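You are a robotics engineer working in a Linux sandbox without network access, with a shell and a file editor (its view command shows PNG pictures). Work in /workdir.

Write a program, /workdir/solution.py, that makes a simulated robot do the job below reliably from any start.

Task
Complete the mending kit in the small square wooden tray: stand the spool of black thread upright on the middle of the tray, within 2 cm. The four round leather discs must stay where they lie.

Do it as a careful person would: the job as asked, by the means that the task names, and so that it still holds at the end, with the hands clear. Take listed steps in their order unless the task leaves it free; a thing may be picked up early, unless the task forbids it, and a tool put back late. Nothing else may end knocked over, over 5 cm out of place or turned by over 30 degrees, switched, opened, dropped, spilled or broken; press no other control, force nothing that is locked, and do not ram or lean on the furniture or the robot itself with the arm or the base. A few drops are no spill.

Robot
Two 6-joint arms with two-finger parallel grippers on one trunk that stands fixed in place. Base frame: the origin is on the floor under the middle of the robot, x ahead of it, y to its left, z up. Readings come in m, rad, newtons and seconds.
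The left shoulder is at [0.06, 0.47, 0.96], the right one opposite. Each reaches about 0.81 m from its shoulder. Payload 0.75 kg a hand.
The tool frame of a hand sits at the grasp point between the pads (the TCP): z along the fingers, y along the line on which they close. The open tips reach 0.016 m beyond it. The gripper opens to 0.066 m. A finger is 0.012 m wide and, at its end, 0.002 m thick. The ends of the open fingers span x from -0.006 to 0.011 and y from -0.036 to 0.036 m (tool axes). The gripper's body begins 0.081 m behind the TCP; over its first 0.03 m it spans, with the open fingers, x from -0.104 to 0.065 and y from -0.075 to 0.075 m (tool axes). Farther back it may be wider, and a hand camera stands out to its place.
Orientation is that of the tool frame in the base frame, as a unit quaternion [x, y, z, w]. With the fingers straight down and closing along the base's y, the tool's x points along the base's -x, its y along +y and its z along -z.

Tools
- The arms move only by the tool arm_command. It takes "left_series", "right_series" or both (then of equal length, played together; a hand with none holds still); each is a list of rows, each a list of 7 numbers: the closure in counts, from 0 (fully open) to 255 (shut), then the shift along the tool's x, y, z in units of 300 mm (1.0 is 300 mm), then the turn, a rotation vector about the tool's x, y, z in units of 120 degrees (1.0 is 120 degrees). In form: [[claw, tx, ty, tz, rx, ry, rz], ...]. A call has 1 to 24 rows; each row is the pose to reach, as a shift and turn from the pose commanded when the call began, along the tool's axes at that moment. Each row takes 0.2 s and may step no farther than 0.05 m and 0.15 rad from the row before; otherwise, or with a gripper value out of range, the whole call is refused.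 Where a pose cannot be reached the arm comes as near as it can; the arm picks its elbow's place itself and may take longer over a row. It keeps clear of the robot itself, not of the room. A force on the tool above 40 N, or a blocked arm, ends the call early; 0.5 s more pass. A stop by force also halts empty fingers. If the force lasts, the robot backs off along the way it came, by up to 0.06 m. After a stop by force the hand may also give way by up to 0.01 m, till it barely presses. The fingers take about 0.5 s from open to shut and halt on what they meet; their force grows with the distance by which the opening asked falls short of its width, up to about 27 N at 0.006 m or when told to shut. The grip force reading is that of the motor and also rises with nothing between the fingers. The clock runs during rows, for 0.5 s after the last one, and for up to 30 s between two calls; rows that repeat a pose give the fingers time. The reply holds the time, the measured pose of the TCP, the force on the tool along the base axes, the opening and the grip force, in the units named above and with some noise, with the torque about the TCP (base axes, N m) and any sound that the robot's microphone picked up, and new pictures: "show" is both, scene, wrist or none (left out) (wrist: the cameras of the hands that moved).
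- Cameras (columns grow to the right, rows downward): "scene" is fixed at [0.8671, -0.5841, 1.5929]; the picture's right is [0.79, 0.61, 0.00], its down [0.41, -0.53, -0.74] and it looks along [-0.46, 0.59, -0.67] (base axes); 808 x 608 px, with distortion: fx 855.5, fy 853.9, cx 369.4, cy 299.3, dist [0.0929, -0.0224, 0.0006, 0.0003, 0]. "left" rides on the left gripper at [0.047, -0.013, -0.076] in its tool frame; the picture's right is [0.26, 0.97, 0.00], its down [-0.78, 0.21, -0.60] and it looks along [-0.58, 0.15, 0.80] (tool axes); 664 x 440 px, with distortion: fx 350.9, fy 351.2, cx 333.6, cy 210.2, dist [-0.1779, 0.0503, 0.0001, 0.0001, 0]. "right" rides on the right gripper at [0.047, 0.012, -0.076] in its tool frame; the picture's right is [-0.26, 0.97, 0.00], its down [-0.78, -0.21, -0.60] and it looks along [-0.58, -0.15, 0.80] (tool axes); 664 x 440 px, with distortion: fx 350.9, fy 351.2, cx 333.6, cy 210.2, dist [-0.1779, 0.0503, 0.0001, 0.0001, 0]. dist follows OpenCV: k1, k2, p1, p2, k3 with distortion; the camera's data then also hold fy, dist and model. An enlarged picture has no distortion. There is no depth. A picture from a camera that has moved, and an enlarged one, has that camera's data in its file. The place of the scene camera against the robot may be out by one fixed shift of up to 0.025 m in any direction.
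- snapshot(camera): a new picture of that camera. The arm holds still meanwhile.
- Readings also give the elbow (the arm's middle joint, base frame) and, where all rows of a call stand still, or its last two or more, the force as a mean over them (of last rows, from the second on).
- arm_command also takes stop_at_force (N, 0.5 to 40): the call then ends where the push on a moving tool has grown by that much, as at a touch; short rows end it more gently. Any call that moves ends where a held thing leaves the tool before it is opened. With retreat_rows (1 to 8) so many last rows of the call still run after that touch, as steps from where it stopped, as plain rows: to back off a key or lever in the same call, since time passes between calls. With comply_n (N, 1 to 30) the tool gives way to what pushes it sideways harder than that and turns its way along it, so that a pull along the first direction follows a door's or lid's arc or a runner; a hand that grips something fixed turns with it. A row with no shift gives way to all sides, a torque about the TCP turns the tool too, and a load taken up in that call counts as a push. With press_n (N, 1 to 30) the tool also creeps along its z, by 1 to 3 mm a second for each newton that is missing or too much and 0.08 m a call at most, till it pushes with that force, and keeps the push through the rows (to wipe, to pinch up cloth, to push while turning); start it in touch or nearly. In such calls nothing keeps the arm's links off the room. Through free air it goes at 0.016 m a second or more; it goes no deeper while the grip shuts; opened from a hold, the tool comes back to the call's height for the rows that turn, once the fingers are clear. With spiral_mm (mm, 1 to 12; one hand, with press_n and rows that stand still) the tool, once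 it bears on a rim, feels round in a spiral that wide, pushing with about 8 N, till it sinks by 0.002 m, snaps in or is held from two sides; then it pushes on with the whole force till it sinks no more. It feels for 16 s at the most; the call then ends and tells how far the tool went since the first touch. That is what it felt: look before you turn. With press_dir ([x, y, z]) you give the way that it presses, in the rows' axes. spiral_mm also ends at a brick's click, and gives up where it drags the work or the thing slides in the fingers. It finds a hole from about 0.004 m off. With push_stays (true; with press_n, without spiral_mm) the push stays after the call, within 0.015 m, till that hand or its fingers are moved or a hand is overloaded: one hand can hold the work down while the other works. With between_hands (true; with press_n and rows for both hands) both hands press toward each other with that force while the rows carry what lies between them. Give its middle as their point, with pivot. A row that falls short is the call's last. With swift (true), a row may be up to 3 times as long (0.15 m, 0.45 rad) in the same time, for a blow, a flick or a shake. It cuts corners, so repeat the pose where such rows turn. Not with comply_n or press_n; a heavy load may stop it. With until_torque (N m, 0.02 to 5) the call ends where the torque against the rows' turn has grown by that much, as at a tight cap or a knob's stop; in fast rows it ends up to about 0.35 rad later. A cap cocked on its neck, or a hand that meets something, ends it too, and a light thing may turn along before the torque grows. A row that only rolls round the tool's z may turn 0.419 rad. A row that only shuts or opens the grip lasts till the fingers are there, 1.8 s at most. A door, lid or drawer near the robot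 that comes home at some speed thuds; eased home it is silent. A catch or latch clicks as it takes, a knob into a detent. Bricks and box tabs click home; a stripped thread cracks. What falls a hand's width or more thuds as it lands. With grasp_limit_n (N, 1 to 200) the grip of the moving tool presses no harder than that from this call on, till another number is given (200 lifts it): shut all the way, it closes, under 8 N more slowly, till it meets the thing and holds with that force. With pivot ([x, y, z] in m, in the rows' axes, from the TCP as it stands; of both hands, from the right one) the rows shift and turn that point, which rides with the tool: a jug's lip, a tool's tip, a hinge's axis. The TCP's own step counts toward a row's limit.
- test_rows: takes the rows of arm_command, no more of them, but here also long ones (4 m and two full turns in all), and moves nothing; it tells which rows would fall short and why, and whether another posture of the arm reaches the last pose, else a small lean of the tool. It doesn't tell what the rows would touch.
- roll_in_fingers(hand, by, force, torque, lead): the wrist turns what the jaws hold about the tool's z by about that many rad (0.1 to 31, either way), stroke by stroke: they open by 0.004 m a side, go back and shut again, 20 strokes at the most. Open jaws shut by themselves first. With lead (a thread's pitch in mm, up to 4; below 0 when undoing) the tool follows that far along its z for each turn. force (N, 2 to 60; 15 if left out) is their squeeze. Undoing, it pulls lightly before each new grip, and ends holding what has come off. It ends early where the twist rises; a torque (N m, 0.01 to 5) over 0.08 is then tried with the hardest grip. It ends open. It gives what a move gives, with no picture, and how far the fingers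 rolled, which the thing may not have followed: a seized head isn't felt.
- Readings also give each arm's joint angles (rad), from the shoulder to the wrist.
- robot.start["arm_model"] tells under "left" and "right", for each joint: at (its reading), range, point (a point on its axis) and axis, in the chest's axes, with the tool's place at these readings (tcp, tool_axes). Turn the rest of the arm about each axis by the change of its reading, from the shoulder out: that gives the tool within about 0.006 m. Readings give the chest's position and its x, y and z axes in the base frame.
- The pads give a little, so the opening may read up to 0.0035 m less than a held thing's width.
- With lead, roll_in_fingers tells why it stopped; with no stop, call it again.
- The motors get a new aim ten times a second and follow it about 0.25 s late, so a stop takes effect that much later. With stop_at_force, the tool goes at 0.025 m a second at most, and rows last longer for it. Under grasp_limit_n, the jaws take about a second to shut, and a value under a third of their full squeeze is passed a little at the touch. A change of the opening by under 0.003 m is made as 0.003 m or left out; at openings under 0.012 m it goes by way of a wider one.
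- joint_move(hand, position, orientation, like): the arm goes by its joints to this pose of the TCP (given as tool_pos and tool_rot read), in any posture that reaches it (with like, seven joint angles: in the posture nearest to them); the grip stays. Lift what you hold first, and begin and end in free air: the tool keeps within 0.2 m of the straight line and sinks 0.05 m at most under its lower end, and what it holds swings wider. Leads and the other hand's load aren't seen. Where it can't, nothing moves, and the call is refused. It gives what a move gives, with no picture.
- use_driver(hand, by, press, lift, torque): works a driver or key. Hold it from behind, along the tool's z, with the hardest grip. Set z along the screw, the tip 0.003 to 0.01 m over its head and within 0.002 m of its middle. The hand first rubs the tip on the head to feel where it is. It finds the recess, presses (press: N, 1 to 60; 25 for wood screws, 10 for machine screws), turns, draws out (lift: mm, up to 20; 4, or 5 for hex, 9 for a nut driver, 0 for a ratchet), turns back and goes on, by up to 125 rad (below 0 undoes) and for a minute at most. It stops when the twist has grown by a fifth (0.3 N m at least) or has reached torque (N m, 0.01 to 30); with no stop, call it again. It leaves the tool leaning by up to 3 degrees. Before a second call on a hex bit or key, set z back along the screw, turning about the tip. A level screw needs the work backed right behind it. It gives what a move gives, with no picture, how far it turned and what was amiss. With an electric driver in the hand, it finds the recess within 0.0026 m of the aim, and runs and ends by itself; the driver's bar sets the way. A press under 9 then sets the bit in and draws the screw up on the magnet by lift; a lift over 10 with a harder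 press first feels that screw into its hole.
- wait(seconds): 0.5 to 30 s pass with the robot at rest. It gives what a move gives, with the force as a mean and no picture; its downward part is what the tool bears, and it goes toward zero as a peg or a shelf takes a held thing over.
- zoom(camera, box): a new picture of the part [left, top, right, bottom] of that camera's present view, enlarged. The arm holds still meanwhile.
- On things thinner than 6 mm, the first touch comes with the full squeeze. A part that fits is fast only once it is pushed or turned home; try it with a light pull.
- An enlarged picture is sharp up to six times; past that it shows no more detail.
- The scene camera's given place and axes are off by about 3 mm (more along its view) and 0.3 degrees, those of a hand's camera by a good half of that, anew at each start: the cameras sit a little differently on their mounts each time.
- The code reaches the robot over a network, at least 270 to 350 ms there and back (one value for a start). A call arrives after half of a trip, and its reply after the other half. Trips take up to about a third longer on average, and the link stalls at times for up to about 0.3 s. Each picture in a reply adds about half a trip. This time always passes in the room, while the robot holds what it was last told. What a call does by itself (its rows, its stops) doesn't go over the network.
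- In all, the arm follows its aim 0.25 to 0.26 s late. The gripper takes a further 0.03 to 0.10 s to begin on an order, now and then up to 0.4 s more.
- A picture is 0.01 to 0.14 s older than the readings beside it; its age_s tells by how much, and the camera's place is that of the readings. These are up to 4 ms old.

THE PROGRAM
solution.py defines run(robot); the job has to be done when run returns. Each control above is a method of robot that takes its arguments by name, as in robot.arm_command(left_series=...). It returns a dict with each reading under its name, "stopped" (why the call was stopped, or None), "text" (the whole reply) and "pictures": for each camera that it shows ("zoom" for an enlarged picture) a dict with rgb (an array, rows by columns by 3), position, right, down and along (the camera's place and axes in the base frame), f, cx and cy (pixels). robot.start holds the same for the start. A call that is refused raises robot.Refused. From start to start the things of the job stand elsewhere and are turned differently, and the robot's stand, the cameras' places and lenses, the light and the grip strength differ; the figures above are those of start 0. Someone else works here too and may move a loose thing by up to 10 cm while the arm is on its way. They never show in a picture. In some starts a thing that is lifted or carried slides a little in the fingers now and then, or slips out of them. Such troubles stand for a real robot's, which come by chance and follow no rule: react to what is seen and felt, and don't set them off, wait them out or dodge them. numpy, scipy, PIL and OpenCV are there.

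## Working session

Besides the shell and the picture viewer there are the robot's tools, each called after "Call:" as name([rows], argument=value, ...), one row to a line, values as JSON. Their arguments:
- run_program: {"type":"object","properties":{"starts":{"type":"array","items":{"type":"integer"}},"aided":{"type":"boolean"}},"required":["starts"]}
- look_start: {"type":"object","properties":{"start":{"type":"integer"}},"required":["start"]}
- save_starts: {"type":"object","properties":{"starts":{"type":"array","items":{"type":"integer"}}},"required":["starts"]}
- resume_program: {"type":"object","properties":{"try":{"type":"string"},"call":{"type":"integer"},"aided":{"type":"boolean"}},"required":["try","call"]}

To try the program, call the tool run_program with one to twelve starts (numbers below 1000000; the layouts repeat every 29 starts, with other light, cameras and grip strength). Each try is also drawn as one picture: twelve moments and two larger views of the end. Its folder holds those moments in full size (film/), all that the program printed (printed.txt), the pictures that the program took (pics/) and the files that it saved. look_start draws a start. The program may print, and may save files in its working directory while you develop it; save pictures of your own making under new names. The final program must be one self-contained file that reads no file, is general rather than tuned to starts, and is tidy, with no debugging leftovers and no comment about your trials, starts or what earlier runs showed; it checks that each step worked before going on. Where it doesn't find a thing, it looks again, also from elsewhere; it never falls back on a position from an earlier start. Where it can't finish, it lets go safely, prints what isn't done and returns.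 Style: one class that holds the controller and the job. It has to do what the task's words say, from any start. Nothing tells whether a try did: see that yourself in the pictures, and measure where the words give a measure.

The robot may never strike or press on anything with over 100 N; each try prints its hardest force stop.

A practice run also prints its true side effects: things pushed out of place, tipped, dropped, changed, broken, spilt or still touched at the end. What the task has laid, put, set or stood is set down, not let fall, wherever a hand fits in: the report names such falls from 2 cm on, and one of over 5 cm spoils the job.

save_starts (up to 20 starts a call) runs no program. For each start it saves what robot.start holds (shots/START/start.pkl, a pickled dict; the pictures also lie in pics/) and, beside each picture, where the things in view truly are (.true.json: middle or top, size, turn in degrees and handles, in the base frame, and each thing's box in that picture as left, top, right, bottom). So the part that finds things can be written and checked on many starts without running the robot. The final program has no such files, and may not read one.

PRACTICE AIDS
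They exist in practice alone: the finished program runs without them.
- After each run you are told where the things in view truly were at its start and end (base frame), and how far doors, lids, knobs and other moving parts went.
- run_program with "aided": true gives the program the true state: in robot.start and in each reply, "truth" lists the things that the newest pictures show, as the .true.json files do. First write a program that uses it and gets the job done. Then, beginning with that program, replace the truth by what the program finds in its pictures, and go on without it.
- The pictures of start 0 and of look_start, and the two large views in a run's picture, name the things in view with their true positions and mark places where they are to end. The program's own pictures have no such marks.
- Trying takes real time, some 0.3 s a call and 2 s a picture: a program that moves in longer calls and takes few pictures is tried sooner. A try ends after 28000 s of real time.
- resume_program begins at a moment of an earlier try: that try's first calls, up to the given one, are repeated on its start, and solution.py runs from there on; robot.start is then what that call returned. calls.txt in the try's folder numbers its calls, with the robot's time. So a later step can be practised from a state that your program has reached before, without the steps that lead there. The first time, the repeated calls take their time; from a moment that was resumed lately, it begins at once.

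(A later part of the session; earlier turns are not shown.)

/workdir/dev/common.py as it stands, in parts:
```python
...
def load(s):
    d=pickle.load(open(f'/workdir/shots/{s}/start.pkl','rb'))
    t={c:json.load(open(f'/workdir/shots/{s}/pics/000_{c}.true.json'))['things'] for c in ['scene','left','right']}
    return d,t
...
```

Call:
run_program(starts=[7004,7005,7006,7007,7008,7009,7010,7011,7012,7013,7014,7015], aided=true)

```text
start 7004: the program ran to its end; ended at 91 s after 46 calls; force stops 0; side effects: none; picture: runs/019_start7004/film.png
truly, at the start (base frame, m): thread spool middle [0.675, -0.12, 0.778], turned -169.0 degrees; wooden tray top [0.467, 0.079, 0.754], turned 146.0 degrees; yarn end middle [0.488, -0.092, 0.751]; leather disc middle [0.429, 0.072, 0.756], turned 146.0 degrees; leather disc middle [0.46, 0.116, 0.756], turned 146.0 degrees; part-used yarn skein middle [0.572, -0.136, 0.769]; sewing needle middle [0.635, -0.197, 0.842], turned 130.0 degrees; wooden tray middle [0.467, 0.079, 0.756], turned 146.0 degrees; leather disc middle [0.474, 0.041, 0.756], turned 146.0 degrees; leather disc middle [0.505, 0.086, 0.756], turned 146.0 degrees; banded yarn skein middle [0.605, -0.062, 0.774]; pincushion middle [0.653, -0.216, 0.816], turned 130.0 degrees; clear lid middle [0.578, -0.304, 0.752], turned 85.0 degrees; stem glass middle [0.653, -0.216, 0.795], turned -90.0 degrees; yarn tangle middle [0.638, -0.16, 0.762]
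truly, at the end (base frame, m): thread spool middle [0.469, 0.081, 0.782], turned -138.0 degrees; wooden tray top [0.467, 0.079, 0.754], turned 146.0 degrees; satin band middle [0.572, -0.471, 0.77], its own corners [[0.561, -0.415, 0.789], [0.557, -0.508, 0.789], [0.587, -0.517, 0.75], [0.58, -0.429, 0.789]], 26% lying open; satin band middle [0.602, -0.452, 0.77], its own corners [[0.587, -0.409, 0.75], [0.589, -0.488, 0.789], [0.621, -0.493, 0.789], [0.618, -0.417, 0.789]], 29% lying open; masked display head middle [0.716, -0.562, 0.91], turned -90.0 degrees; clear box middle [0.655, -0.35, 0.79], turned 96.0 degrees; clear lid middle [0.578, -0.304, 0.752], turned 85.0 degrees
Done: the spool stands 2 mm from the middle of the tray.

start 7005: the program ran to its end; ended at 93 s after 47 calls; force stops 0; side effects: none; picture: runs/019_start7005/film.png
truly, at the start (base frame, m): thread spool middle [0.641, -0.092, 0.778], turned 150.0 degrees; wooden tray top [0.441, 0.002, 0.754], turned 31.0 degrees; leather disc middle [0.45, 0.039, 0.756], turned 31.0 degrees; leather disc middle [0.403, 0.011, 0.756], turned 31.0 degrees; yarn end middle [0.481, -0.215, 0.751]; wooden tray middle [0.441, 0.002, 0.756], turned 31.0 degrees; leather disc middle [0.478, -0.007, 0.756], turned 31.0 degrees; leather disc middle [0.431, -0.035, 0.756], turned 31.0 degrees; banded yarn skein middle [0.542, -0.111, 0.774]; part-used yarn skein middle [0.571, -0.187, 0.769]; wool needle middle [0.569, 0.053, 0.751], turned 113.0 degrees; sewing needle middle [0.66, -0.185, 0.842], turned 175.0 degrees; sewing needle middle [0.671, -0.2, 0.845], turned 175.0 degrees; steel pin middle [0.685, -0.2, 0.845], turned 175.0 degrees; yarn skein middle [0.61, -0.031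, 0.77]; steel pin middle [0.69, -0.2, 0.845], turned 175.0 degrees
truly, at the end (base frame, m): thread spool middle [0.442, 0.006, 0.782], turned 114.0 degrees; wooden tray top [0.441, 0.002, 0.754], turned 31.0 degrees; yarn end middle [0.481, -0.215, 0.751]
Done: the spool stands 3 mm from the middle of the tray.

start 7006: the program ran to its end; ended at 86 s after 46 calls; force stops 0; side effects: none; picture: runs/019_start7006/film.png
truly, at the start (base frame, m): thread spool middle [0.614, 0.129, 0.778], turned -139.0 degrees; wooden tray top [0.411, 0.005, 0.754], turned -55.0 degrees; leather disc middle [0.418, 0.043, 0.756], turned -55.0 degrees; leather disc middle [0.373, 0.012, 0.756], turned -55.0 degrees; leather disc middle [0.404, -0.033, 0.756], turned -55.0 degrees; wooden tray middle [0.411, 0.005, 0.756], turned -55.0 degrees; leather disc middle [0.448, -0.002, 0.756], turned -55.0 degrees; wool needle middle [0.639, 0.194, 0.751], turned 113.0 degrees; banded yarn skein middle [0.613, 0.031, 0.774]; yarn skein middle [0.68, 0.111, 0.77]; yarn end middle [0.551, -0.074, 0.751]
truly, at the end (base frame, m): thread spool middle [0.415, 0.003, 0.782], turned -160.0 degrees; wooden tray top [0.411, 0.005, 0.754], turned -55.0 degrees
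Done: the spool stands 5 mm from the middle of the tray.

start 7007: the program ran to its end; ended at 173 s after 88 calls; force stops 0; side effects: none; picture: runs/019_start7007/film.png
truly, at the start (base frame, m): thread spool middle [0.658, 0.146, 0.778], turned -120.0 degrees; wooden tray top [0.684, -0.171, 0.754], turned 41.0 degrees; fringe trim middle [0.54, 0.6, 0.764]; wool needle middle [0.513, 0.074, 0.751], turned -157.0 degrees; leather disc middle [0.646, -0.168, 0.756], turned 41.0 degrees
truly, at the end (base frame, m): thread spool middle [0.686, -0.169, 0.782], turned -36.0 degrees; wooden tray top [0.684, -0.171, 0.754], turned 41.0 degrees; fringed eye patch middle [0.437, 0.336, 0.752], its own corners [[0.393, 0.217, 0.752], [0.568, 0.32, 0.752], [0.495, 0.446, 0.752], [0.306, 0.363, 0.752]], 100% lying open; fringe trim middle [0.54, 0.6, 0.764]
Done: the spool stands 2 mm from the middle of the tray.

start 7008: the program ran to its end; ended at 95 s after 46 calls; force stops 0; side effects: none; picture: runs/019_start7008/film.png
truly, at the start (base frame, m): thread spool middle [0.675, -0.136, 0.778], turned -107.0 degrees; wooden tray top [0.496, 0.032, 0.754], turned -106.0 degrees; leather disc middle [0.477, 0.065, 0.756], turned -106.0 degrees; leather disc middle [0.463, 0.013, 0.756], turned -106.0 degrees; wooden tray middle [0.496, 0.032, 0.756], turned -106.0 degrees; leather disc middle [0.529, 0.051, 0.756], turned -106.0 degrees; leather disc middle [0.515, -0.001, 0.756], turned -106.0 degrees; yarn end middle [0.488, -0.092, 0.751]; part-used yarn skein middle [0.572, -0.136, 0.769]; sewing needle middle [0.635, -0.197, 0.842], turned 130.0 degrees; banded yarn skein middle [0.605, -0.062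, 0.774]; pincushion middle [0.653, -0.216, 0.816], turned 130.0 degrees; clear lid middle [0.578, -0.304, 0.752], turned 85.0 degrees; stem glass middle [0.653, -0.216, 0.795], turned -90.0 degrees; yarn tangle middle [0.638, -0.16, 0.762]
truly, at the end (base frame, m): thread spool middle [0.498, 0.035, 0.782], turned -74.0 degrees; wooden tray top [0.496, 0.032, 0.754], turned -106.0 degrees; satin band middle [0.572, -0.471, 0.77], its own corners [[0.561, -0.415, 0.789], [0.557, -0.508, 0.789], [0.587, -0.517, 0.75], [0.58, -0.429, 0.789]], 26% lying open; satin band middle [0.602, -0.452, 0.77], its own corners [[0.587, -0.409, 0.75], [0.589, -0.488, 0.789], [0.621, -0.493, 0.789], [0.618, -0.417, 0.789]], 29% lying open; masked display head middle [0.716, -0.562, 0.91], turned -90.0 degrees; clear lid middle [0.578, -0.304, 0.752], turned 85.0 degrees; clear box middle [0.655, -0.35, 0.79], turned 96.0 degrees
Done: the spool stands 3 mm from the middle of the tray.

start 7009: the program ran to its end; ended at 89 s after 46 calls; force stops 0; side effects: none; picture: runs/019_start7009/film.png
truly, at the start (base frame, m): thread spool middle [0.629, -0.107, 0.778], turned -36.0 degrees; wooden tray top [0.494, 0.02, 0.754], turned 127.0 degrees; leather disc middle [0.456, 0.025, 0.756], turned 127.0 degrees; leather disc middle [0.499, 0.058, 0.756], turned 127.0 degrees; wooden tray middle [0.494, 0.02, 0.756], turned 127.0 degrees; leather disc middle [0.488, -0.018, 0.756], turned 127.0 degrees; leather disc middle [0.531, 0.015, 0.756], turned 127.0 degrees; wool needle middle [0.569, 0.053, 0.751], turned 113.0 degrees; yarn skein middle [0.61, -0.031, 0.77]; banded yarn skein middle [0.542, -0.111, 0.774]; yarn end middle [0.481, -0.215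, 0.751]; part-used yarn skein middle [0.571, -0.187, 0.769]; crochet hook middle [0.701, -0.014, 0.752], turned 76.0 degrees; sewing needle middle [0.66, -0.185, 0.842], turned 175.0 degrees; sewing needle middle [0.671, -0.2, 0.845], turned 175.0 degrees; steel pin middle [0.685, -0.2, 0.845], turned 175.0 degrees
truly, at the end (base frame, m): thread spool middle [0.493, 0.023, 0.782], turned 0.0 degrees; wooden tray top [0.494, 0.02, 0.754], turned 127.0 degrees; yarn end middle [0.481, -0.215, 0.751]
Done: the spool stands 3 mm from the middle of the tray.

start 7010: the program ran to its end; ended at 87 s after 46 calls; force stops 0; side effects: none; picture: runs/019_start7010/film.png
truly, at the start (base frame, m): thread spool middle [0.68, -0.144, 0.778], turned -140.0 degrees; wooden tray top [0.509, -0.016, 0.754], turned 131.0 degrees; leather disc middle [0.471, -0.013, 0.756], turned 131.0 degrees; leather disc middle [0.512, 0.023, 0.756], turned 131.0 degrees; wooden tray middle [0.509, -0.016, 0.756], turned 131.0 degrees; leather disc middle [0.506, -0.054, 0.756], turned 131.0 degrees; leather disc middle [0.547, -0.018, 0.756], turned 131.0 degrees; wool needle middle [0.604, 0.018, 0.751], turned 113.0 degrees; yarn end middle [0.516, -0.25, 0.751]; banded yarn skein middle [0.578, -0.146, 0.774]; part-used yarn skein middle [0.606, -0.222, 0.769]; yarn skein middle [0.645, -0.066, 0.77]; sewing needle middle [0.695, -0.22, 0.842], turned 175.0 degrees; pincushion middle [0.72, -0.221, 0.816], turned 175.0 degrees; yarn tangle middle [0.67, -0.192, 0.762]; stem glass middle [0.72, -0.221, 0.795], turned -45.0 degrees
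truly, at the end (base frame, m): thread spool middle [0.511, -0.013, 0.782], turned -64.0 degrees; wooden tray top [0.509, -0.016, 0.754], turned 131.0 degrees; yarn end middle [0.516, -0.25, 0.751]
Done: the spool stands 2 mm from the middle of the tray.

start 7011: the program ran to its end; ended at 89 s after 47 calls; force stops 0; side effects: none; picture: runs/019_start7011/film.png
truly, at the start (base frame, m): thread spool middle [0.58, -0.217, 0.778], turned 112.0 degrees; wooden tray top [0.478, 0.038, 0.754], turned 168.0 degrees; clear lid middle [0.578, -0.303, 0.752], turned 85.0 degrees; thread end middle [0.659, -0.224, 0.835]; clear box middle [0.655, -0.35, 0.79], turned 96.0 degrees; satin band middle [0.572, -0.471, 0.77], its own corners [[0.561, -0.415, 0.789], [0.557, -0.508, 0.789], [0.587, -0.517, 0.75], [0.581, -0.429, 0.789]], 26% lying open; pincushion middle [0.653, -0.216, 0.816], turned 130.0 degrees; satin band middle [0.602, -0.452, 0.77], its own corners [[0.587, -0.409, 0.75], [0.589, -0.488, 0.789], [0.621, -0.493, 0.789], [0.618, -0.417, 0.789]], 29% lying open; leather disc middle [0.446, 0.017, 0.756], turned 168.0 degrees; leather disc middle [0.457, 0.07, 0.756], turned 168.0 degrees; crochet spike middle [0.643, -0.341, 0.763]; stem glass middle [0.653, -0.216, 0.795], turned -90.0 degrees; crochet spike middle [0.663, -0.352, 0.767]; wooden tray middle [0.478, 0.038, 0.756], turned 168.0 degrees; part-used yarn skein middle [0.572, -0.136, 0.769]; crochet spike middle [0.677, -0.35, 0.761]
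truly, at the end (base frame, m): thread spool middle [0.479, 0.039, 0.782], turned 142.0 degrees; wooden tray top [0.478, 0.038, 0.754], turned 168.0 degrees; satin band middle [0.572, -0.471, 0.77], its own corners [[0.561, -0.415, 0.789], [0.557, -0.508, 0.789], [0.587, -0.517, 0.75], [0.581, -0.429, 0.789]], 26% lying open; satin band middle [0.602, -0.452, 0.77], its own corners [[0.587, -0.409, 0.75], [0.589, -0.488, 0.789], [0.621, -0.493, 0.789], [0.618, -0.417, 0.789]], 29% lying open; masked display head middle [0.716, -0.562, 0.91], turned -90.0 degrees; clear lid middle [0.578, -0.303, 0.752], turned 85.0 degrees; clear box middle [0.655, -0.35, 0.79], turned 96.0 degrees
Done: the spool stands 2 mm from the middle of the tray.

start 7012: the program ran to its end; ended at 89 s after 45 calls; force stops 0; side effects: none; picture: runs/019_start7012/film.png
truly, at the start (base frame, m): thread spool middle [0.674, -0.215, 0.778], turned 133.0 degrees; wooden tray top [0.484, -0.008, 0.754], turned 115.0 degrees; yarn end middle [0.488, -0.192, 0.751]; part-used yarn skein middle [0.572, -0.236, 0.769]; thread end middle [0.659, -0.324, 0.835]; pincushion middle [0.653, -0.316, 0.816], turned 130.0 degrees; stem glass middle [0.653, -0.316, 0.795], turned -90.0 degrees; banded yarn skein middle [0.605, -0.162, 0.774]; clear lid middle [0.578, -0.404, 0.752], turned 85.0 degrees; yarn tangle middle [0.638, -0.26, 0.762]; leather disc middle [0.448, 0.005, 0.756], turned 115.0 degrees; leather disc middle [0.471, -0.044, 0.756], turned 115.0 degrees; clear box middle [0.655, -0.45, 0.79], turned 96.0 degrees; wooden tray middle [0.484, -0.008, 0.756], turned 115.0 degrees; leather disc middle [0.497, 0.028, 0.756], turned 115.0 degrees; crochet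 spike middle [0.643, -0.441, 0.763]
truly, at the end (base frame, m): thread spool middle [0.485, -0.008, 0.782], turned -143.0 degrees; wooden tray top [0.484, -0.008, 0.754], turned 115.0 degrees; satin band middle [0.572, -0.571, 0.77], its own corners [[0.561, -0.515, 0.789], [0.557, -0.608, 0.789], [0.587, -0.617, 0.75], [0.58, -0.529, 0.789]], 26% lying open; clear lid middle [0.578, -0.404, 0.752], turned 85.0 degrees; satin band middle [0.602, -0.552, 0.77], its own corners [[0.587, -0.509, 0.75], [0.589, -0.588, 0.789], [0.621, -0.593, 0.789], [0.618, -0.517, 0.789]], 29% lying open; clear box middle [0.655, -0.45, 0.79], turned 96.0 degrees; thread end middle [0.659, -0.324, 0.835]; pincushion middle [0.653, -0.316, 0.816], turned 130.0 degrees; crochet spike middle [0.643, -0.441, 0.763]
Done: the spool stands 1 mm from the middle of the tray.

start 7013: the program ran to its end; ended at 164 s after 86 calls; force stops 0; side effects: none; picture: runs/019_start7013/film.png
truly, at the start (base frame, m): thread spool middle [0.658, 0.146, 0.778], turned -120.0 degrees; wooden tray top [0.684, -0.15, 0.754], turned 74.0 degrees; fringe trim middle [0.54, 0.6, 0.764]; wool needle middle [0.513, 0.074, 0.751], turned -157.0 degrees
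truly, at the end (base frame, m): thread spool middle [0.685, -0.149, 0.782], turned 173.0 degrees; wooden tray top [0.684, -0.15, 0.754], turned 74.0 degrees; fringed eye patch middle [0.437, 0.336, 0.752], its own corners [[0.393, 0.217, 0.752], [0.568, 0.32, 0.752], [0.495, 0.446, 0.752], [0.306, 0.363, 0.752]], 100% lying open; fringe trim middle [0.54, 0.6, 0.764]
Done: the spool stands 2 mm from the middle of the tray.

start 7014: the program ran to its end; ended at 91 s after 47 calls; force stops 0; side effects: none; picture: runs/019_start7014/film.png
truly, at the start (base frame, m): thread spool middle [0.653, -0.195, 0.778], turned -32.0 degrees; wooden tray top [0.469, 0.026, 0.754], turned 51.0 degrees; leather disc middle [0.431, 0.023, 0.756], turned 51.0 degrees; leather disc middle [0.465, 0.064, 0.756], turned 51.0 degrees; wooden tray middle [0.469, 0.026, 0.756], turned 51.0 degrees; yarn end middle [0.516, -0.18, 0.751]; leather disc middle [0.473, -0.012, 0.756], turned 51.0 degrees; leather disc middle [0.507, 0.03, 0.756], turned 51.0 degrees; banded yarn skein middle [0.578, -0.075, 0.774]; part-used yarn skein middle [0.606, -0.151, 0.769]; wool needle middle [0.604, 0.089, 0.751], turned 113.0 degrees; sewing needle middle [0.695, -0.149, 0.842], turned 175.0 degrees; sewing needle middle [0.707, -0.165, 0.845], turned 175.0 degrees; steel pin middle [0.721, -0.164, 0.845], turned 175.0 degrees; yarn skein middle [0.645, 0.005, 0.77]; steel pin middle [0.725, -0.164, 0.845], turned 175.0 degrees
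truly, at the end (base frame, m): thread spool middle [0.469, 0.026, 0.782], turned 20.0 degrees; wooden tray top [0.469, 0.026, 0.754], turned 51.0 degrees
Done: the spool stands 1 mm from the middle of the tray.

start 7015: the program ran to its end; ended at 93 s after 47 calls; force stops 0; side effects: none; picture: runs/019_start7015/film.png
truly, at the start (base frame, m): thread spool middle [0.676, -0.127, 0.778], turned 150.0 degrees; wooden tray top [0.476, -0.043, 0.754], turned -127.0 degrees; yarn end middle [0.516, -0.25, 0.751]; leather disc middle [0.481, -0.081, 0.756], turned -127.0 degrees; banded yarn skein middle [0.578, -0.146, 0.774]; leather disc middle [0.438, -0.049, 0.756], turned -127.0 degrees; wooden tray middle [0.476, -0.043, 0.756], turned -127.0 degrees; part-used yarn skein middle [0.606, -0.222, 0.769]; leather disc middle [0.514, -0.038, 0.756], turned -127.0 degrees; leather disc middle [0.47, -0.005, 0.756], turned -127.0 degrees; yarn tangle middle [0.67, -0.192, 0.762]; yarn skein middle [0.645, -0.066, 0.77]; pincushion middle [0.72, -0.221, 0.816], turned 175.0 degrees; thread end middle [0.731, -0.222, 0.835]; stem glass middle [0.72, -0.221, 0.795], turned -45.0 degrees; wool needle middle [0.604, 0.018, 0.751], turned 113.0 degrees
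truly, at the end (base frame, m): thread spool middle [0.475, -0.038, 0.782], turned 96.0 degrees; wooden tray top [0.476, -0.043, 0.754], turned -127.0 degrees; yarn end middle [0.516, -0.25, 0.751]
Done: the spool stands 4 mm from the middle of the tray.
```

```bash
cd /workdir/dev && cat > t_mv.py <<'E'
import pickle,glob,sys,numpy as np,os
for run in sorted(sum([glob.glob('/workdir/runs/'+a+'*') for a in sys.argv[1:]],[])):
    L=pickle.load(open(run+'/log.pkl','rb')); seen={}; out=[]; w=[]
    for i,(n,k,x) in enumerate(L):
        for h in('left','right'):
            if x.get(h+'_grasp_force',0)>10: w.append(x[h+'_grip_width'])
        if not x.get('pictures'): continue
        T=x.get('truth') or []
        names=[t['name'] for t in T]
        for t in T:
            nm=t['name']
            if nm in('thread spool','leather disc','sewing needle','steel pin','satin band','crochet spike','thread end') or names.count(nm)>1 or 'centre' not in t: continue
            c=np.array(t['centre'])
            if nm in seen and (np.linalg.norm(c-seen[nm][0])>.0025 or abs(t.get('yaw',0)-seen[nm][1])>2): out.append((i,nm,(c-seen[nm][0]).round(3).tolist(),t.get('yaw',0)-seen[nm][1]))
            seen[nm]=c,t.get('yaw',0)
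    if out or (w and np.ptp(w)>.0006): print(os.path.basename(run),out[:4],sorted(set(w)) if w and np.ptp(w)>.0006 else '')
E
python t_mv.py 014 015 016 017 018 019; grep -h -e "load worth" /workdir/runs/019_*/notes.txt | awk '{print $5,$7}' | tr '\n' ';'
```

```text
015_start13 [] [0.0135, 0.0147, 0.015]
015_start15 [(21, 'sewing pin', [-0.001, 0.008, 0.0], 17.0), (26, 'sewing pin', [0.006, -0.003, 0.0], -117.0)] 
015_start27 [(39, 'pincushion', [-0.001, 0.001, 0.0], -3.0)] 
015_start6 [] [0.0129, 0.0132, 0.0135, 0.0144]
016_start13 [] [0.0129, 0.015]
016_start18 [] [0.0139, 0.0151]
016_start24 [] [0.014, 0.0147]
016_start27 [(39, 'pincushion', [-0.001, 0.0, 0.0], 7.0), (39, 'sewing pin', [0.001, 0.004, -0.001], 155.0), (61, 'sewing pin', [-0.001, -0.004, 0.001], -155.0)] 
016_start8 [] [0.0135, 0.0137, 0.0149, 0.015]
017_start1029 [] [0.0134, 0.0147, 0.0149]
017_start2057 [(23, 'sewing pin', [0.006, -0.001, 0.001], -32.0), (26, 'sewing pin', [-0.007, -0.004, 0.0], -123.0)] 
017_start21 [(40, 'sewing pin', [-0.007, 0.022, -0.001], -85.0)] [0.013, 0.0139]
017_start23 [] [0.0119, 0.0135]
018_start2057 [(19, 'sewing pin', [-0.001, -0.005, 0.001], -155.0)] 
018_start6002 [(28, 'sewing pin', [-0.01, 0.007, -0.001], -108.0)] 
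019_start7007 [] [0.0133, 0.0136, 0.014]
019_start7008 [(26, 'sewing pin', [-0.001, -0.005, 0.001], -155.0)] 
019_start7009 [(28, 'sewing pin', [0.008, -0.038, 0.003], -17.0)] 
019_start7013 [] [0.0129, 0.0132, 0.0145]
0.53 0.60;0.56 0.59;0.50 0.58;0.55 0.60;0.61 0.65;0.69 0.72;0.57 0.67;0.63 0.68;0.61 0.66;0.61 0.63;0.54 0.60;0.58 0.63;0.53 0.61;0.60 0.63;0.55 0.60;0.58 0.59;0.58 0.65;0.62 0.64;0.48 0.56;0.57 0.60;0.59 0.67;0.62 0.65;0.53 0.62;0.59 0.62;0.63 0.68;0.70 0.72;0.56 0.60;0.57 0.59;
```

Call:
run_program(starts=[8120,8121,8122,8123,8124,8125,8126,8127,8128,8129,8132,8133])

```text
start 8120: the program ran to its end; ended at 89 s after 46 calls; force stops 0; side effects: none; picture: runs/020_start8120/film.png
truly, at the start (base frame, m): thread spool middle [0.605, -0.057, 0.778], turned 150.0 degrees; wooden tray top [0.422, 0.036, 0.754], turned -137.0 degrees; leather disc middle [0.384, 0.037, 0.756], turned -137.0 degrees; leather disc middle [0.424, 0.074, 0.756], turned -137.0 degrees; wooden tray middle [0.422, 0.036, 0.756], turned -137.0 degrees; yarn end middle [0.445, -0.18, 0.751]; leather disc middle [0.421, -0.002, 0.756], turned -137.0 degrees; leather disc middle [0.46, 0.035, 0.756], turned -137.0 degrees; banded yarn skein middle [0.507, -0.075, 0.774]; part-used yarn skein middle [0.536, -0.152, 0.769]; wool needle middle [0.533, 0.088, 0.751], turned 113.0 degrees; sewing needle middle [0.624, -0.15, 0.842], turned 175.0 degrees; sewing needle middle [0.636, -0.165, 0.845], turned 175.0 degrees; steel pin middle [0.65, -0.165, 0.845], turned 175.0 degrees; steel pin middle [0.652, -0.159, 0.842], turned 175.0 degrees; steel pin middle [0.654, -0.165, 0.845], turned 175.0 degrees
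truly, at the end (base frame, m): thread spool middle [0.423, 0.037, 0.782], turned 142.0 degrees; wooden tray top [0.422, 0.036, 0.754], turned -137.0 degrees; yarn end middle [0.445, -0.18, 0.751]
Done: the spool stands 1 mm from the middle of the tray.

start 8121: the program ran to its end; ended at 159 s after 86 calls; force stops 0; side effects: none; picture: runs/020_start8121/film.png
truly, at the start (base frame, m): thread spool middle [0.646, 0.152, 0.778], turned -115.0 degrees; wooden tray top [0.67, -0.166, 0.754], turned -68.0 degrees; wool needle middle [0.513, 0.074, 0.751], turned -157.0 degrees; fringed eye patch middle [0.437, 0.336, 0.752], its own corners [[0.393, 0.217, 0.752], [0.568, 0.32, 0.752], [0.495, 0.446, 0.752], [0.306, 0.363, 0.752]], 100% lying open; yarn skein middle [0.596, 0.114, 0.77]; crochet hook middle [0.58, 0.206, 0.752], turned 166.0 degrees; sewing pin middle [0.641, 0.243, 0.755], turned -47.0 degrees; sewing pin middle [0.636, 0.284, 0.755], turned 60.0 degrees; banded yarn skein middle [0.676, 0.047, 0.774]; sewing pin middle [0.651, 0.254, 0.755], turned 117.0 degrees
truly, at the end (base frame, m): thread spool middle [0.672, -0.163, 0.782], turned -166.0 degrees; wooden tray top [0.67, -0.165, 0.754], turned -68.0 degrees; fringed eye patch middle [0.437, 0.336, 0.752], its own corners [[0.393, 0.217, 0.752], [0.568, 0.32, 0.752], [0.495, 0.446, 0.752], [0.306, 0.363, 0.752]], 100% lying open; fringe trim middle [0.54, 0.6, 0.764]
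Done: the spool stands 2 mm from the middle of the tray.

start 8122: the program ran to its end; ended at 89 s after 45 calls; force stops 0; side effects: none; picture: runs/020_start8122/film.png
truly, at the start (base frame, m): thread spool middle [0.634, 0.082, 0.778], turned -130.0 degrees; wooden tray top [0.456, -0.067, 0.754], turned 123.0 degrees; leather disc middle [0.448, -0.105, 0.756], turned 123.0 degrees; leather disc middle [0.419, -0.059, 0.756], turned 123.0 degrees; wooden tray middle [0.456, -0.067, 0.756], turned 123.0 degrees; leather disc middle [0.493, -0.075, 0.756], turned 123.0 degrees; leather disc middle [0.464, -0.03, 0.756], turned 123.0 degrees; yarn end middle [0.551, -0.144, 0.751]; wool needle middle [0.639, 0.124, 0.751], turned 113.0 degrees; banded yarn skein middle [0.613, -0.04, 0.774]; part-used yarn skein middle [0.642, -0.116, 0.769]; yarn skein middle [0.68, 0.04, 0.77]; yarn tangle middle [0.706, -0.086, 0.762]; pincushion middle [0.756, -0.115, 0.816], turned 175.0 degrees; thread end middle [0.766, -0.116, 0.835]; stem glass middle [0.756, -0.115, 0.795], turned -45.0 degrees
truly, at the end (base frame, m): thread spool middle [0.455, -0.068, 0.782], turned -120.0 degrees; wooden tray top [0.456, -0.067, 0.754], turned 123.0 degrees
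Done: the spool stands 2 mm from the middle of the tray.

start 8123: the program ran to its end; ended at 163 s after 87 calls; force stops 0; side effects: none; picture: runs/020_start8123/film.png
truly, at the start (base frame, m): thread spool middle [0.658, 0.146, 0.778], turned -120.0 degrees; wooden tray top [0.647, -0.145, 0.754], turned -3.0 degrees; fringe trim middle [0.54, 0.6, 0.764]; wool needle middle [0.513, 0.074, 0.751], turned -157.0 degrees; leather disc middle [0.621, -0.117, 0.756], turned -3.0 degrees; leather disc middle [0.619, -0.171, 0.756], turned -3.0 degrees; wooden tray middle [0.647, -0.145, 0.756], turned -3.0 degrees; crochet hood middle [0.673, 0.624, 0.756], its own corners [[0.684, 0.512, 0.76], [0.755, 0.68, 0.758], [0.67, 0.728, 0.752], [0.605, 0.629, 0.758]], 100% lying open; leather disc middle [0.675, -0.12, 0.756], turned -3.0 degrees; leather disc middle [0.672, -0.174, 0.756], turned -3.0 degrees
truly, at the end (base frame, m): thread spool middle [0.65, -0.143, 0.782], turned 164.0 degrees; wooden tray top [0.647, -0.145, 0.754], turned -3.0 degrees; fringed eye patch middle [0.437, 0.336, 0.752], its own corners [[0.393, 0.217, 0.752], [0.568, 0.32, 0.752], [0.495, 0.446, 0.752], [0.306, 0.363, 0.752]], 100% lying open; fringe trim middle [0.54, 0.6, 0.764]
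Done: the spool stands 4 mm from the middle of the tray.

start 8124: the program ran to its end; ended at 92 s after 47 calls; force stops 0; side effects: none; picture: runs/020_start8124/film.png
truly, at the start (base frame, m): thread spool middle [0.68, -0.115, 0.778], turned -92.0 degrees; wooden tray top [0.466, -0.094, 0.754], turned 42.0 degrees; yarn end middle [0.516, -0.25, 0.751]; leather disc middle [0.464, -0.132, 0.756], turned 42.0 degrees; leather disc middle [0.428, -0.092, 0.756], turned 42.0 degrees; wooden tray middle [0.466, -0.094, 0.756], turned 42.0 degrees; part-used yarn skein middle [0.606, -0.222, 0.769]; banded yarn skein middle [0.578, -0.146, 0.774]; leather disc middle [0.504, -0.096, 0.756], turned 42.0 degrees; leather disc middle [0.468, -0.056, 0.756], turned 42.0 degrees; sewing needle middle [0.695, -0.22, 0.842], turned 175.0 degrees; yarn tangle middle [0.67, -0.192, 0.762]; pincushion middle [0.72, -0.221, 0.816], turned 175.0 degrees; thread end middle [0.731, -0.222, 0.835]; stem glass middle [0.72, -0.221, 0.795], turned -45.0 degrees; yarn skein middle [0.645, -0.066, 0.77]
truly, at the end (base frame, m): thread spool middle [0.469, -0.094, 0.782], turned 3.0 degrees; wooden tray top [0.466, -0.094, 0.754], turned 42.0 degrees; yarn end middle [0.516, -0.25, 0.751]
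Done: the spool stands 3 mm from the middle of the tray.

start 8125: the program ran to its end; ended at 93 s after 46 calls; force stops 0; side effects: none; picture: runs/020_start8125/film.png
truly, at the start (base frame, m): thread spool middle [0.67, -0.134, 0.778], turned 171.0 degrees; wooden tray top [0.48, 0.073, 0.754], turned -79.0 degrees; leather disc middle [0.448, 0.094, 0.756], turned -79.0 degrees; leather disc middle [0.459, 0.041, 0.756], turned -79.0 degrees; wooden tray middle [0.48, 0.073, 0.756], turned -79.0 degrees; leather disc middle [0.501, 0.105, 0.756], turned -79.0 degrees; leather disc middle [0.512, 0.052, 0.756], turned -79.0 degrees; yarn end middle [0.488, -0.092, 0.751]; banded yarn skein middle [0.605, -0.062, 0.774]; part-used yarn skein middle [0.572, -0.136, 0.769]
truly, at the end (base frame, m): thread spool middle [0.481, 0.072, 0.782], turned -149.0 degrees; wooden tray top [0.48, 0.073, 0.754], turned -79.0 degrees; satin band middle [0.572, -0.471, 0.77], its own corners [[0.561, -0.415, 0.789], [0.557, -0.508, 0.789], [0.587, -0.517, 0.75], [0.58, -0.429, 0.789]], 26% lying open; satin band middle [0.602, -0.452, 0.77], its own corners [[0.587, -0.409, 0.75], [0.589, -0.488, 0.789], [0.621, -0.493, 0.789], [0.618, -0.417, 0.789]], 29% lying open; masked display head middle [0.716, -0.562, 0.91], turned -90.0 degrees; clear lid middle [0.578, -0.304, 0.752], turned 85.0 degrees; clear box middle [0.655, -0.35, 0.79], turned 96.0 degrees
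Done: the spool stands 2 mm from the middle of the tray.

start 8126: the program ran to its end; ended at 159 s after 86 calls; force stops 0; side effects: none; picture: runs/020_start8126/film.png
truly, at the start (base frame, m): thread spool middle [0.64, 0.153, 0.778], turned 153.0 degrees; wooden tray top [0.662, -0.149, 0.754], turned 9.0 degrees; fringed eye patch middle [0.437, 0.336, 0.752], its own corners [[0.393, 0.217, 0.752], [0.568, 0.32, 0.752], [0.495, 0.446, 0.752], [0.306, 0.363, 0.752]], 100% lying open; wool needle middle [0.513, 0.074, 0.751], turned -157.0 degrees; crochet hook middle [0.58, 0.206, 0.752], turned 166.0 degrees; yarn skein middle [0.596, 0.114, 0.77]; leather disc middle [0.631, -0.126, 0.756], turned 9.0 degrees; leather disc middle [0.64, -0.18, 0.756], turned 9.0 degrees; pin dish middle [0.667, 0.267, 0.759], turned -95.0 degrees; banded yarn skein middle [0.676, 0.047, 0.774]; sewing pin middle [0.689, 0.262, 0.758], turned 100.0 degrees; sewing needle middle [0.751, 0.164, 0.842], turned -95.0 degrees; wooden tray middle [0.662, -0.149, 0.756], turned 9.0 degrees; sewing pin middle [0.697, 0.269, 0.756], turned 102.0 degrees; sewing needle middle [0.766, 0.176, 0.845], turned -95.0 degrees; pincushion middle [0.752, 0.19, 0.816], turned -95.0 degrees
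truly, at the end (base frame, m): thread spool middle [0.665, -0.147, 0.782], turned 91.0 degrees; wooden tray top [0.662, -0.149, 0.754], turned 9.0 degrees; fringed eye patch middle [0.437, 0.336, 0.752], its own corners [[0.393, 0.217, 0.752], [0.568, 0.32, 0.752], [0.495, 0.446, 0.752], [0.306, 0.363, 0.752]], 100% lying open
Done: the spool stands 4 mm from the middle of the tray.

start 8127: the program ran to its end; ended at 88 s after 46 calls; force stops 0; side effects: none; picture: runs/020_start8127/film.png
truly, at the start (base frame, m): thread spool middle [0.577, 0.112, 0.778], turned -46.0 degrees; wooden tray top [0.419, -0.016, 0.754], turned 159.0 degrees; leather disc middle [0.384, -0.032, 0.756], turned 159.0 degrees; leather disc middle [0.435, -0.051, 0.756], turned 159.0 degrees; wooden tray middle [0.419, -0.016, 0.756], turned 159.0 degrees; leather disc middle [0.404, 0.019, 0.756], turned 159.0 degrees; leather disc middle [0.454, -0.001, 0.756], turned 159.0 degrees; yarn end middle [0.551, -0.074, 0.751]; banded yarn skein middle [0.613, 0.031, 0.774]; part-used yarn skein middle [0.642, -0.045, 0.769]; sewing needle middle [0.73, -0.044, 0.842], turned 175.0 degrees
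truly, at the end (base frame, m): thread spool middle [0.421, -0.017, 0.782], turned -34.0 degrees; wooden tray top [0.419, -0.016, 0.754], turned 159.0 degrees
Done: the spool stands 1 mm from the middle of the tray.

start 8128: the program ran to its end; ended at 88 s after 46 calls; force stops 0; side effects: none; picture: runs/020_start8128/film.png
truly, at the start (base frame, m): thread spool middle [0.64, -0.112, 0.778], turned -145.0 degrees; wooden tray top [0.42, -0.014, 0.754], turned 81.0 degrees; yarn end middle [0.481, -0.215, 0.751]; leather disc middle [0.398, 0.017, 0.756], turned 81.0 degrees; leather disc middle [0.389, -0.037, 0.756], turned 81.0 degrees; leather disc middle [0.442, -0.045, 0.756], turned 81.0 degrees; banded yarn skein middle [0.542, -0.111, 0.774]; leather disc middle [0.451, 0.008, 0.756], turned 81.0 degrees; wooden tray middle [0.42, -0.014, 0.756], turned 81.0 degrees; part-used yarn skein middle [0.571, -0.187, 0.769]; sewing needle middle [0.66, -0.185, 0.842], turned 175.0 degrees; sewing needle middle [0.671, -0.2, 0.845], turned 175.0 degrees; steel pin middle [0.685, -0.2, 0.845], turned 175.0 degrees; wool needle middle [0.569, 0.053, 0.751], turned 113.0 degrees; steel pin middle [0.688, -0.195, 0.842], turned 175.0 degrees; steel pin middle [0.69, -0.2, 0.845], turned 175.0 degrees
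truly, at the end (base frame, m): thread spool middle [0.421, -0.012, 0.782], turned -34.0 degrees; wooden tray top [0.42, -0.014, 0.754], turned 81.0 degrees; yarn end middle [0.481, -0.215, 0.751]
Done: the spool stands 2 mm from the middle of the tray.

start 8129: the program ran to its end; ended at 89 s after 46 calls; force stops 0; side effects: none; picture: runs/020_start8129/film.png
truly, at the start (base frame, m): thread spool middle [0.576, -0.216, 0.778], turned -126.0 degrees; wooden tray top [0.469, 0.069, 0.754], turned -88.0 degrees; leather disc middle [0.441, 0.095, 0.756], turned -88.0 degrees; leather disc middle [0.443, 0.041, 0.756], turned -88.0 degrees; wooden tray middle [0.469, 0.069, 0.756], turned -88.0 degrees; yarn end middle [0.488, -0.092, 0.751]; sewing needle middle [0.635, -0.197, 0.842], turned 130.0 degrees; leather disc middle [0.495, 0.097, 0.756], turned -88.0 degrees; leather disc middle [0.497, 0.043, 0.756], turned -88.0 degrees; part-used yarn skein middle [0.572, -0.136, 0.769]; thread end middle [0.659, -0.224, 0.835]; clear lid middle [0.578, -0.304, 0.752], turned 85.0 degrees; pincushion middle [0.653, -0.216, 0.816], turned 130.0 degrees; stem glass middle [0.653, -0.216, 0.795], turned -90.0 degrees; banded yarn skein middle [0.605, -0.062, 0.774]; yarn tangle middle [0.638, -0.16, 0.762]
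truly, at the end (base frame, m): thread spool middle [0.468, 0.07, 0.782], turned -114.0 degrees; wooden tray top [0.469, 0.069, 0.754], turned -88.0 degrees; satin band middle [0.572, -0.471, 0.77], its own corners [[0.561, -0.415, 0.789], [0.557, -0.508, 0.789], [0.587, -0.517, 0.75], [0.58, -0.429, 0.789]], 26% lying open; satin band middle [0.602, -0.452, 0.77], its own corners [[0.587, -0.409, 0.75], [0.589, -0.488, 0.789], [0.621, -0.493, 0.789], [0.618, -0.417, 0.789]], 29% lying open; masked display head middle [0.716, -0.562, 0.91], turned -90.0 degrees; clear lid middle [0.578, -0.304, 0.752], turned 85.0 degrees; clear box middle [0.655, -0.35, 0.79], turned 96.0 degrees
Done: the spool stands 1 mm from the middle of the tray.

start 8132: the program ran to its end; ended at 94 s after 46 calls; force stops 0; side effects: none; picture: runs/020_start8132/film.png
truly, at the start (base frame, m): thread spool middle [0.672, -0.14, 0.778], turned -158.0 degrees; wooden tray top [0.463, -0.011, 0.754], turned 114.0 degrees; leather disc middle [0.427, 0.002, 0.756], turned 114.0 degrees; leather disc middle [0.476, 0.025, 0.756], turned 114.0 degrees; wooden tray middle [0.463, -0.011, 0.756], turned 114.0 degrees; leather disc middle [0.45, -0.047, 0.756], turned 114.0 degrees; leather disc middle [0.499, -0.025, 0.756], turned 114.0 degrees; yarn end middle [0.488, -0.092, 0.751]; banded yarn skein middle [0.605, -0.062, 0.774]; sewing needle middle [0.633, -0.216, 0.845], turned 130.0 degrees; sewing needle middle [0.635, -0.197, 0.842], turned 130.0 degrees; steel pin middle [0.643, -0.226, 0.845], turned 130.0 degrees; steel pin middle [0.646, -0.229, 0.845], turned 130.0 degrees; part-used yarn skein middle [0.572, -0.136, 0.769]; thread end middle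 [0.659, -0.224, 0.835]; pincushion middle [0.653, -0.216, 0.816], turned 130.0 degrees
truly, at the end (base frame, m): thread spool middle [0.458, -0.005, 0.782], turned -163.0 degrees; wooden tray top [0.463, -0.011, 0.754], turned 114.0 degrees; satin band middle [0.572, -0.471, 0.77], its own corners [[0.561, -0.415, 0.789], [0.557, -0.508, 0.789], [0.587, -0.517, 0.75], [0.58, -0.429, 0.789]], 26% lying open; satin band middle [0.602, -0.452, 0.77], its own corners [[0.587, -0.409, 0.75], [0.589, -0.488, 0.789], [0.621, -0.493, 0.789], [0.618, -0.417, 0.789]], 29% lying open; masked display head middle [0.716, -0.562, 0.91], turned -90.0 degrees; clear lid middle [0.578, -0.304, 0.752], turned 85.0 degrees; clear box middle [0.655, -0.35, 0.79], turned 96.0 degrees
Done: the spool stands 8 mm from the middle of the tray.

start 8133: the program ran to its end; ended at 167 s after 86 calls; force stops 1, the hardest at 40 N; side effects: none; picture: runs/020_start8133/film.png
truly, at the start (base frame, m): thread spool middle [0.645, 0.148, 0.778], turned 74.0 degrees; wooden tray top [0.638, -0.089, 0.754], turned -126.0 degrees; fringed eye patch middle [0.437, 0.336, 0.752], its own corners [[0.393, 0.218, 0.752], [0.568, 0.32, 0.752], [0.495, 0.446, 0.752], [0.306, 0.363, 0.752]], 100% lying open; crochet hook middle [0.58, 0.206, 0.752], turned 166.0 degrees; wool needle middle [0.513, 0.074, 0.751], turned -157.0 degrees; yarn skein middle [0.596, 0.115, 0.77]; leather disc middle [0.6, -0.095, 0.756], turned -126.0 degrees; sewing pin middle [0.641, 0.244, 0.755], turned -47.0 degrees; sewing pin middle [0.636, 0.284, 0.755], turned 60.0 degrees; sewing pin middle [0.651, 0.254, 0.755], turned 117.0 degrees; sewing pin middle [0.667, 0.302, 0.755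], turned 0.0 degrees; pin dish middle [0.667, 0.267, 0.759], turned -95.0 degrees; leather disc middle [0.632, -0.051, 0.756], turned -126.0 degrees; wooden tray middle [0.638, -0.089, 0.756], turned -126.0 degrees; sewing pin middle [0.656, 0.3, 0.756], turned -163.0 degrees; leather disc middle [0.644, -0.127, 0.756], turned -126.0 degrees
truly, at the end (base frame, m): thread spool middle [0.638, -0.091, 0.782], turned -4.0 degrees; wooden tray top [0.638, -0.089, 0.754], turned -126.0 degrees; fringed eye patch middle [0.437, 0.336, 0.752], its own corners [[0.393, 0.218, 0.752], [0.568, 0.32, 0.752], [0.495, 0.446, 0.752], [0.306, 0.363, 0.752]], 100% lying open; fringe trim middle [0.54, 0.6, 0.764]
Done: the spool stands 2 mm from the middle of the tray.
```

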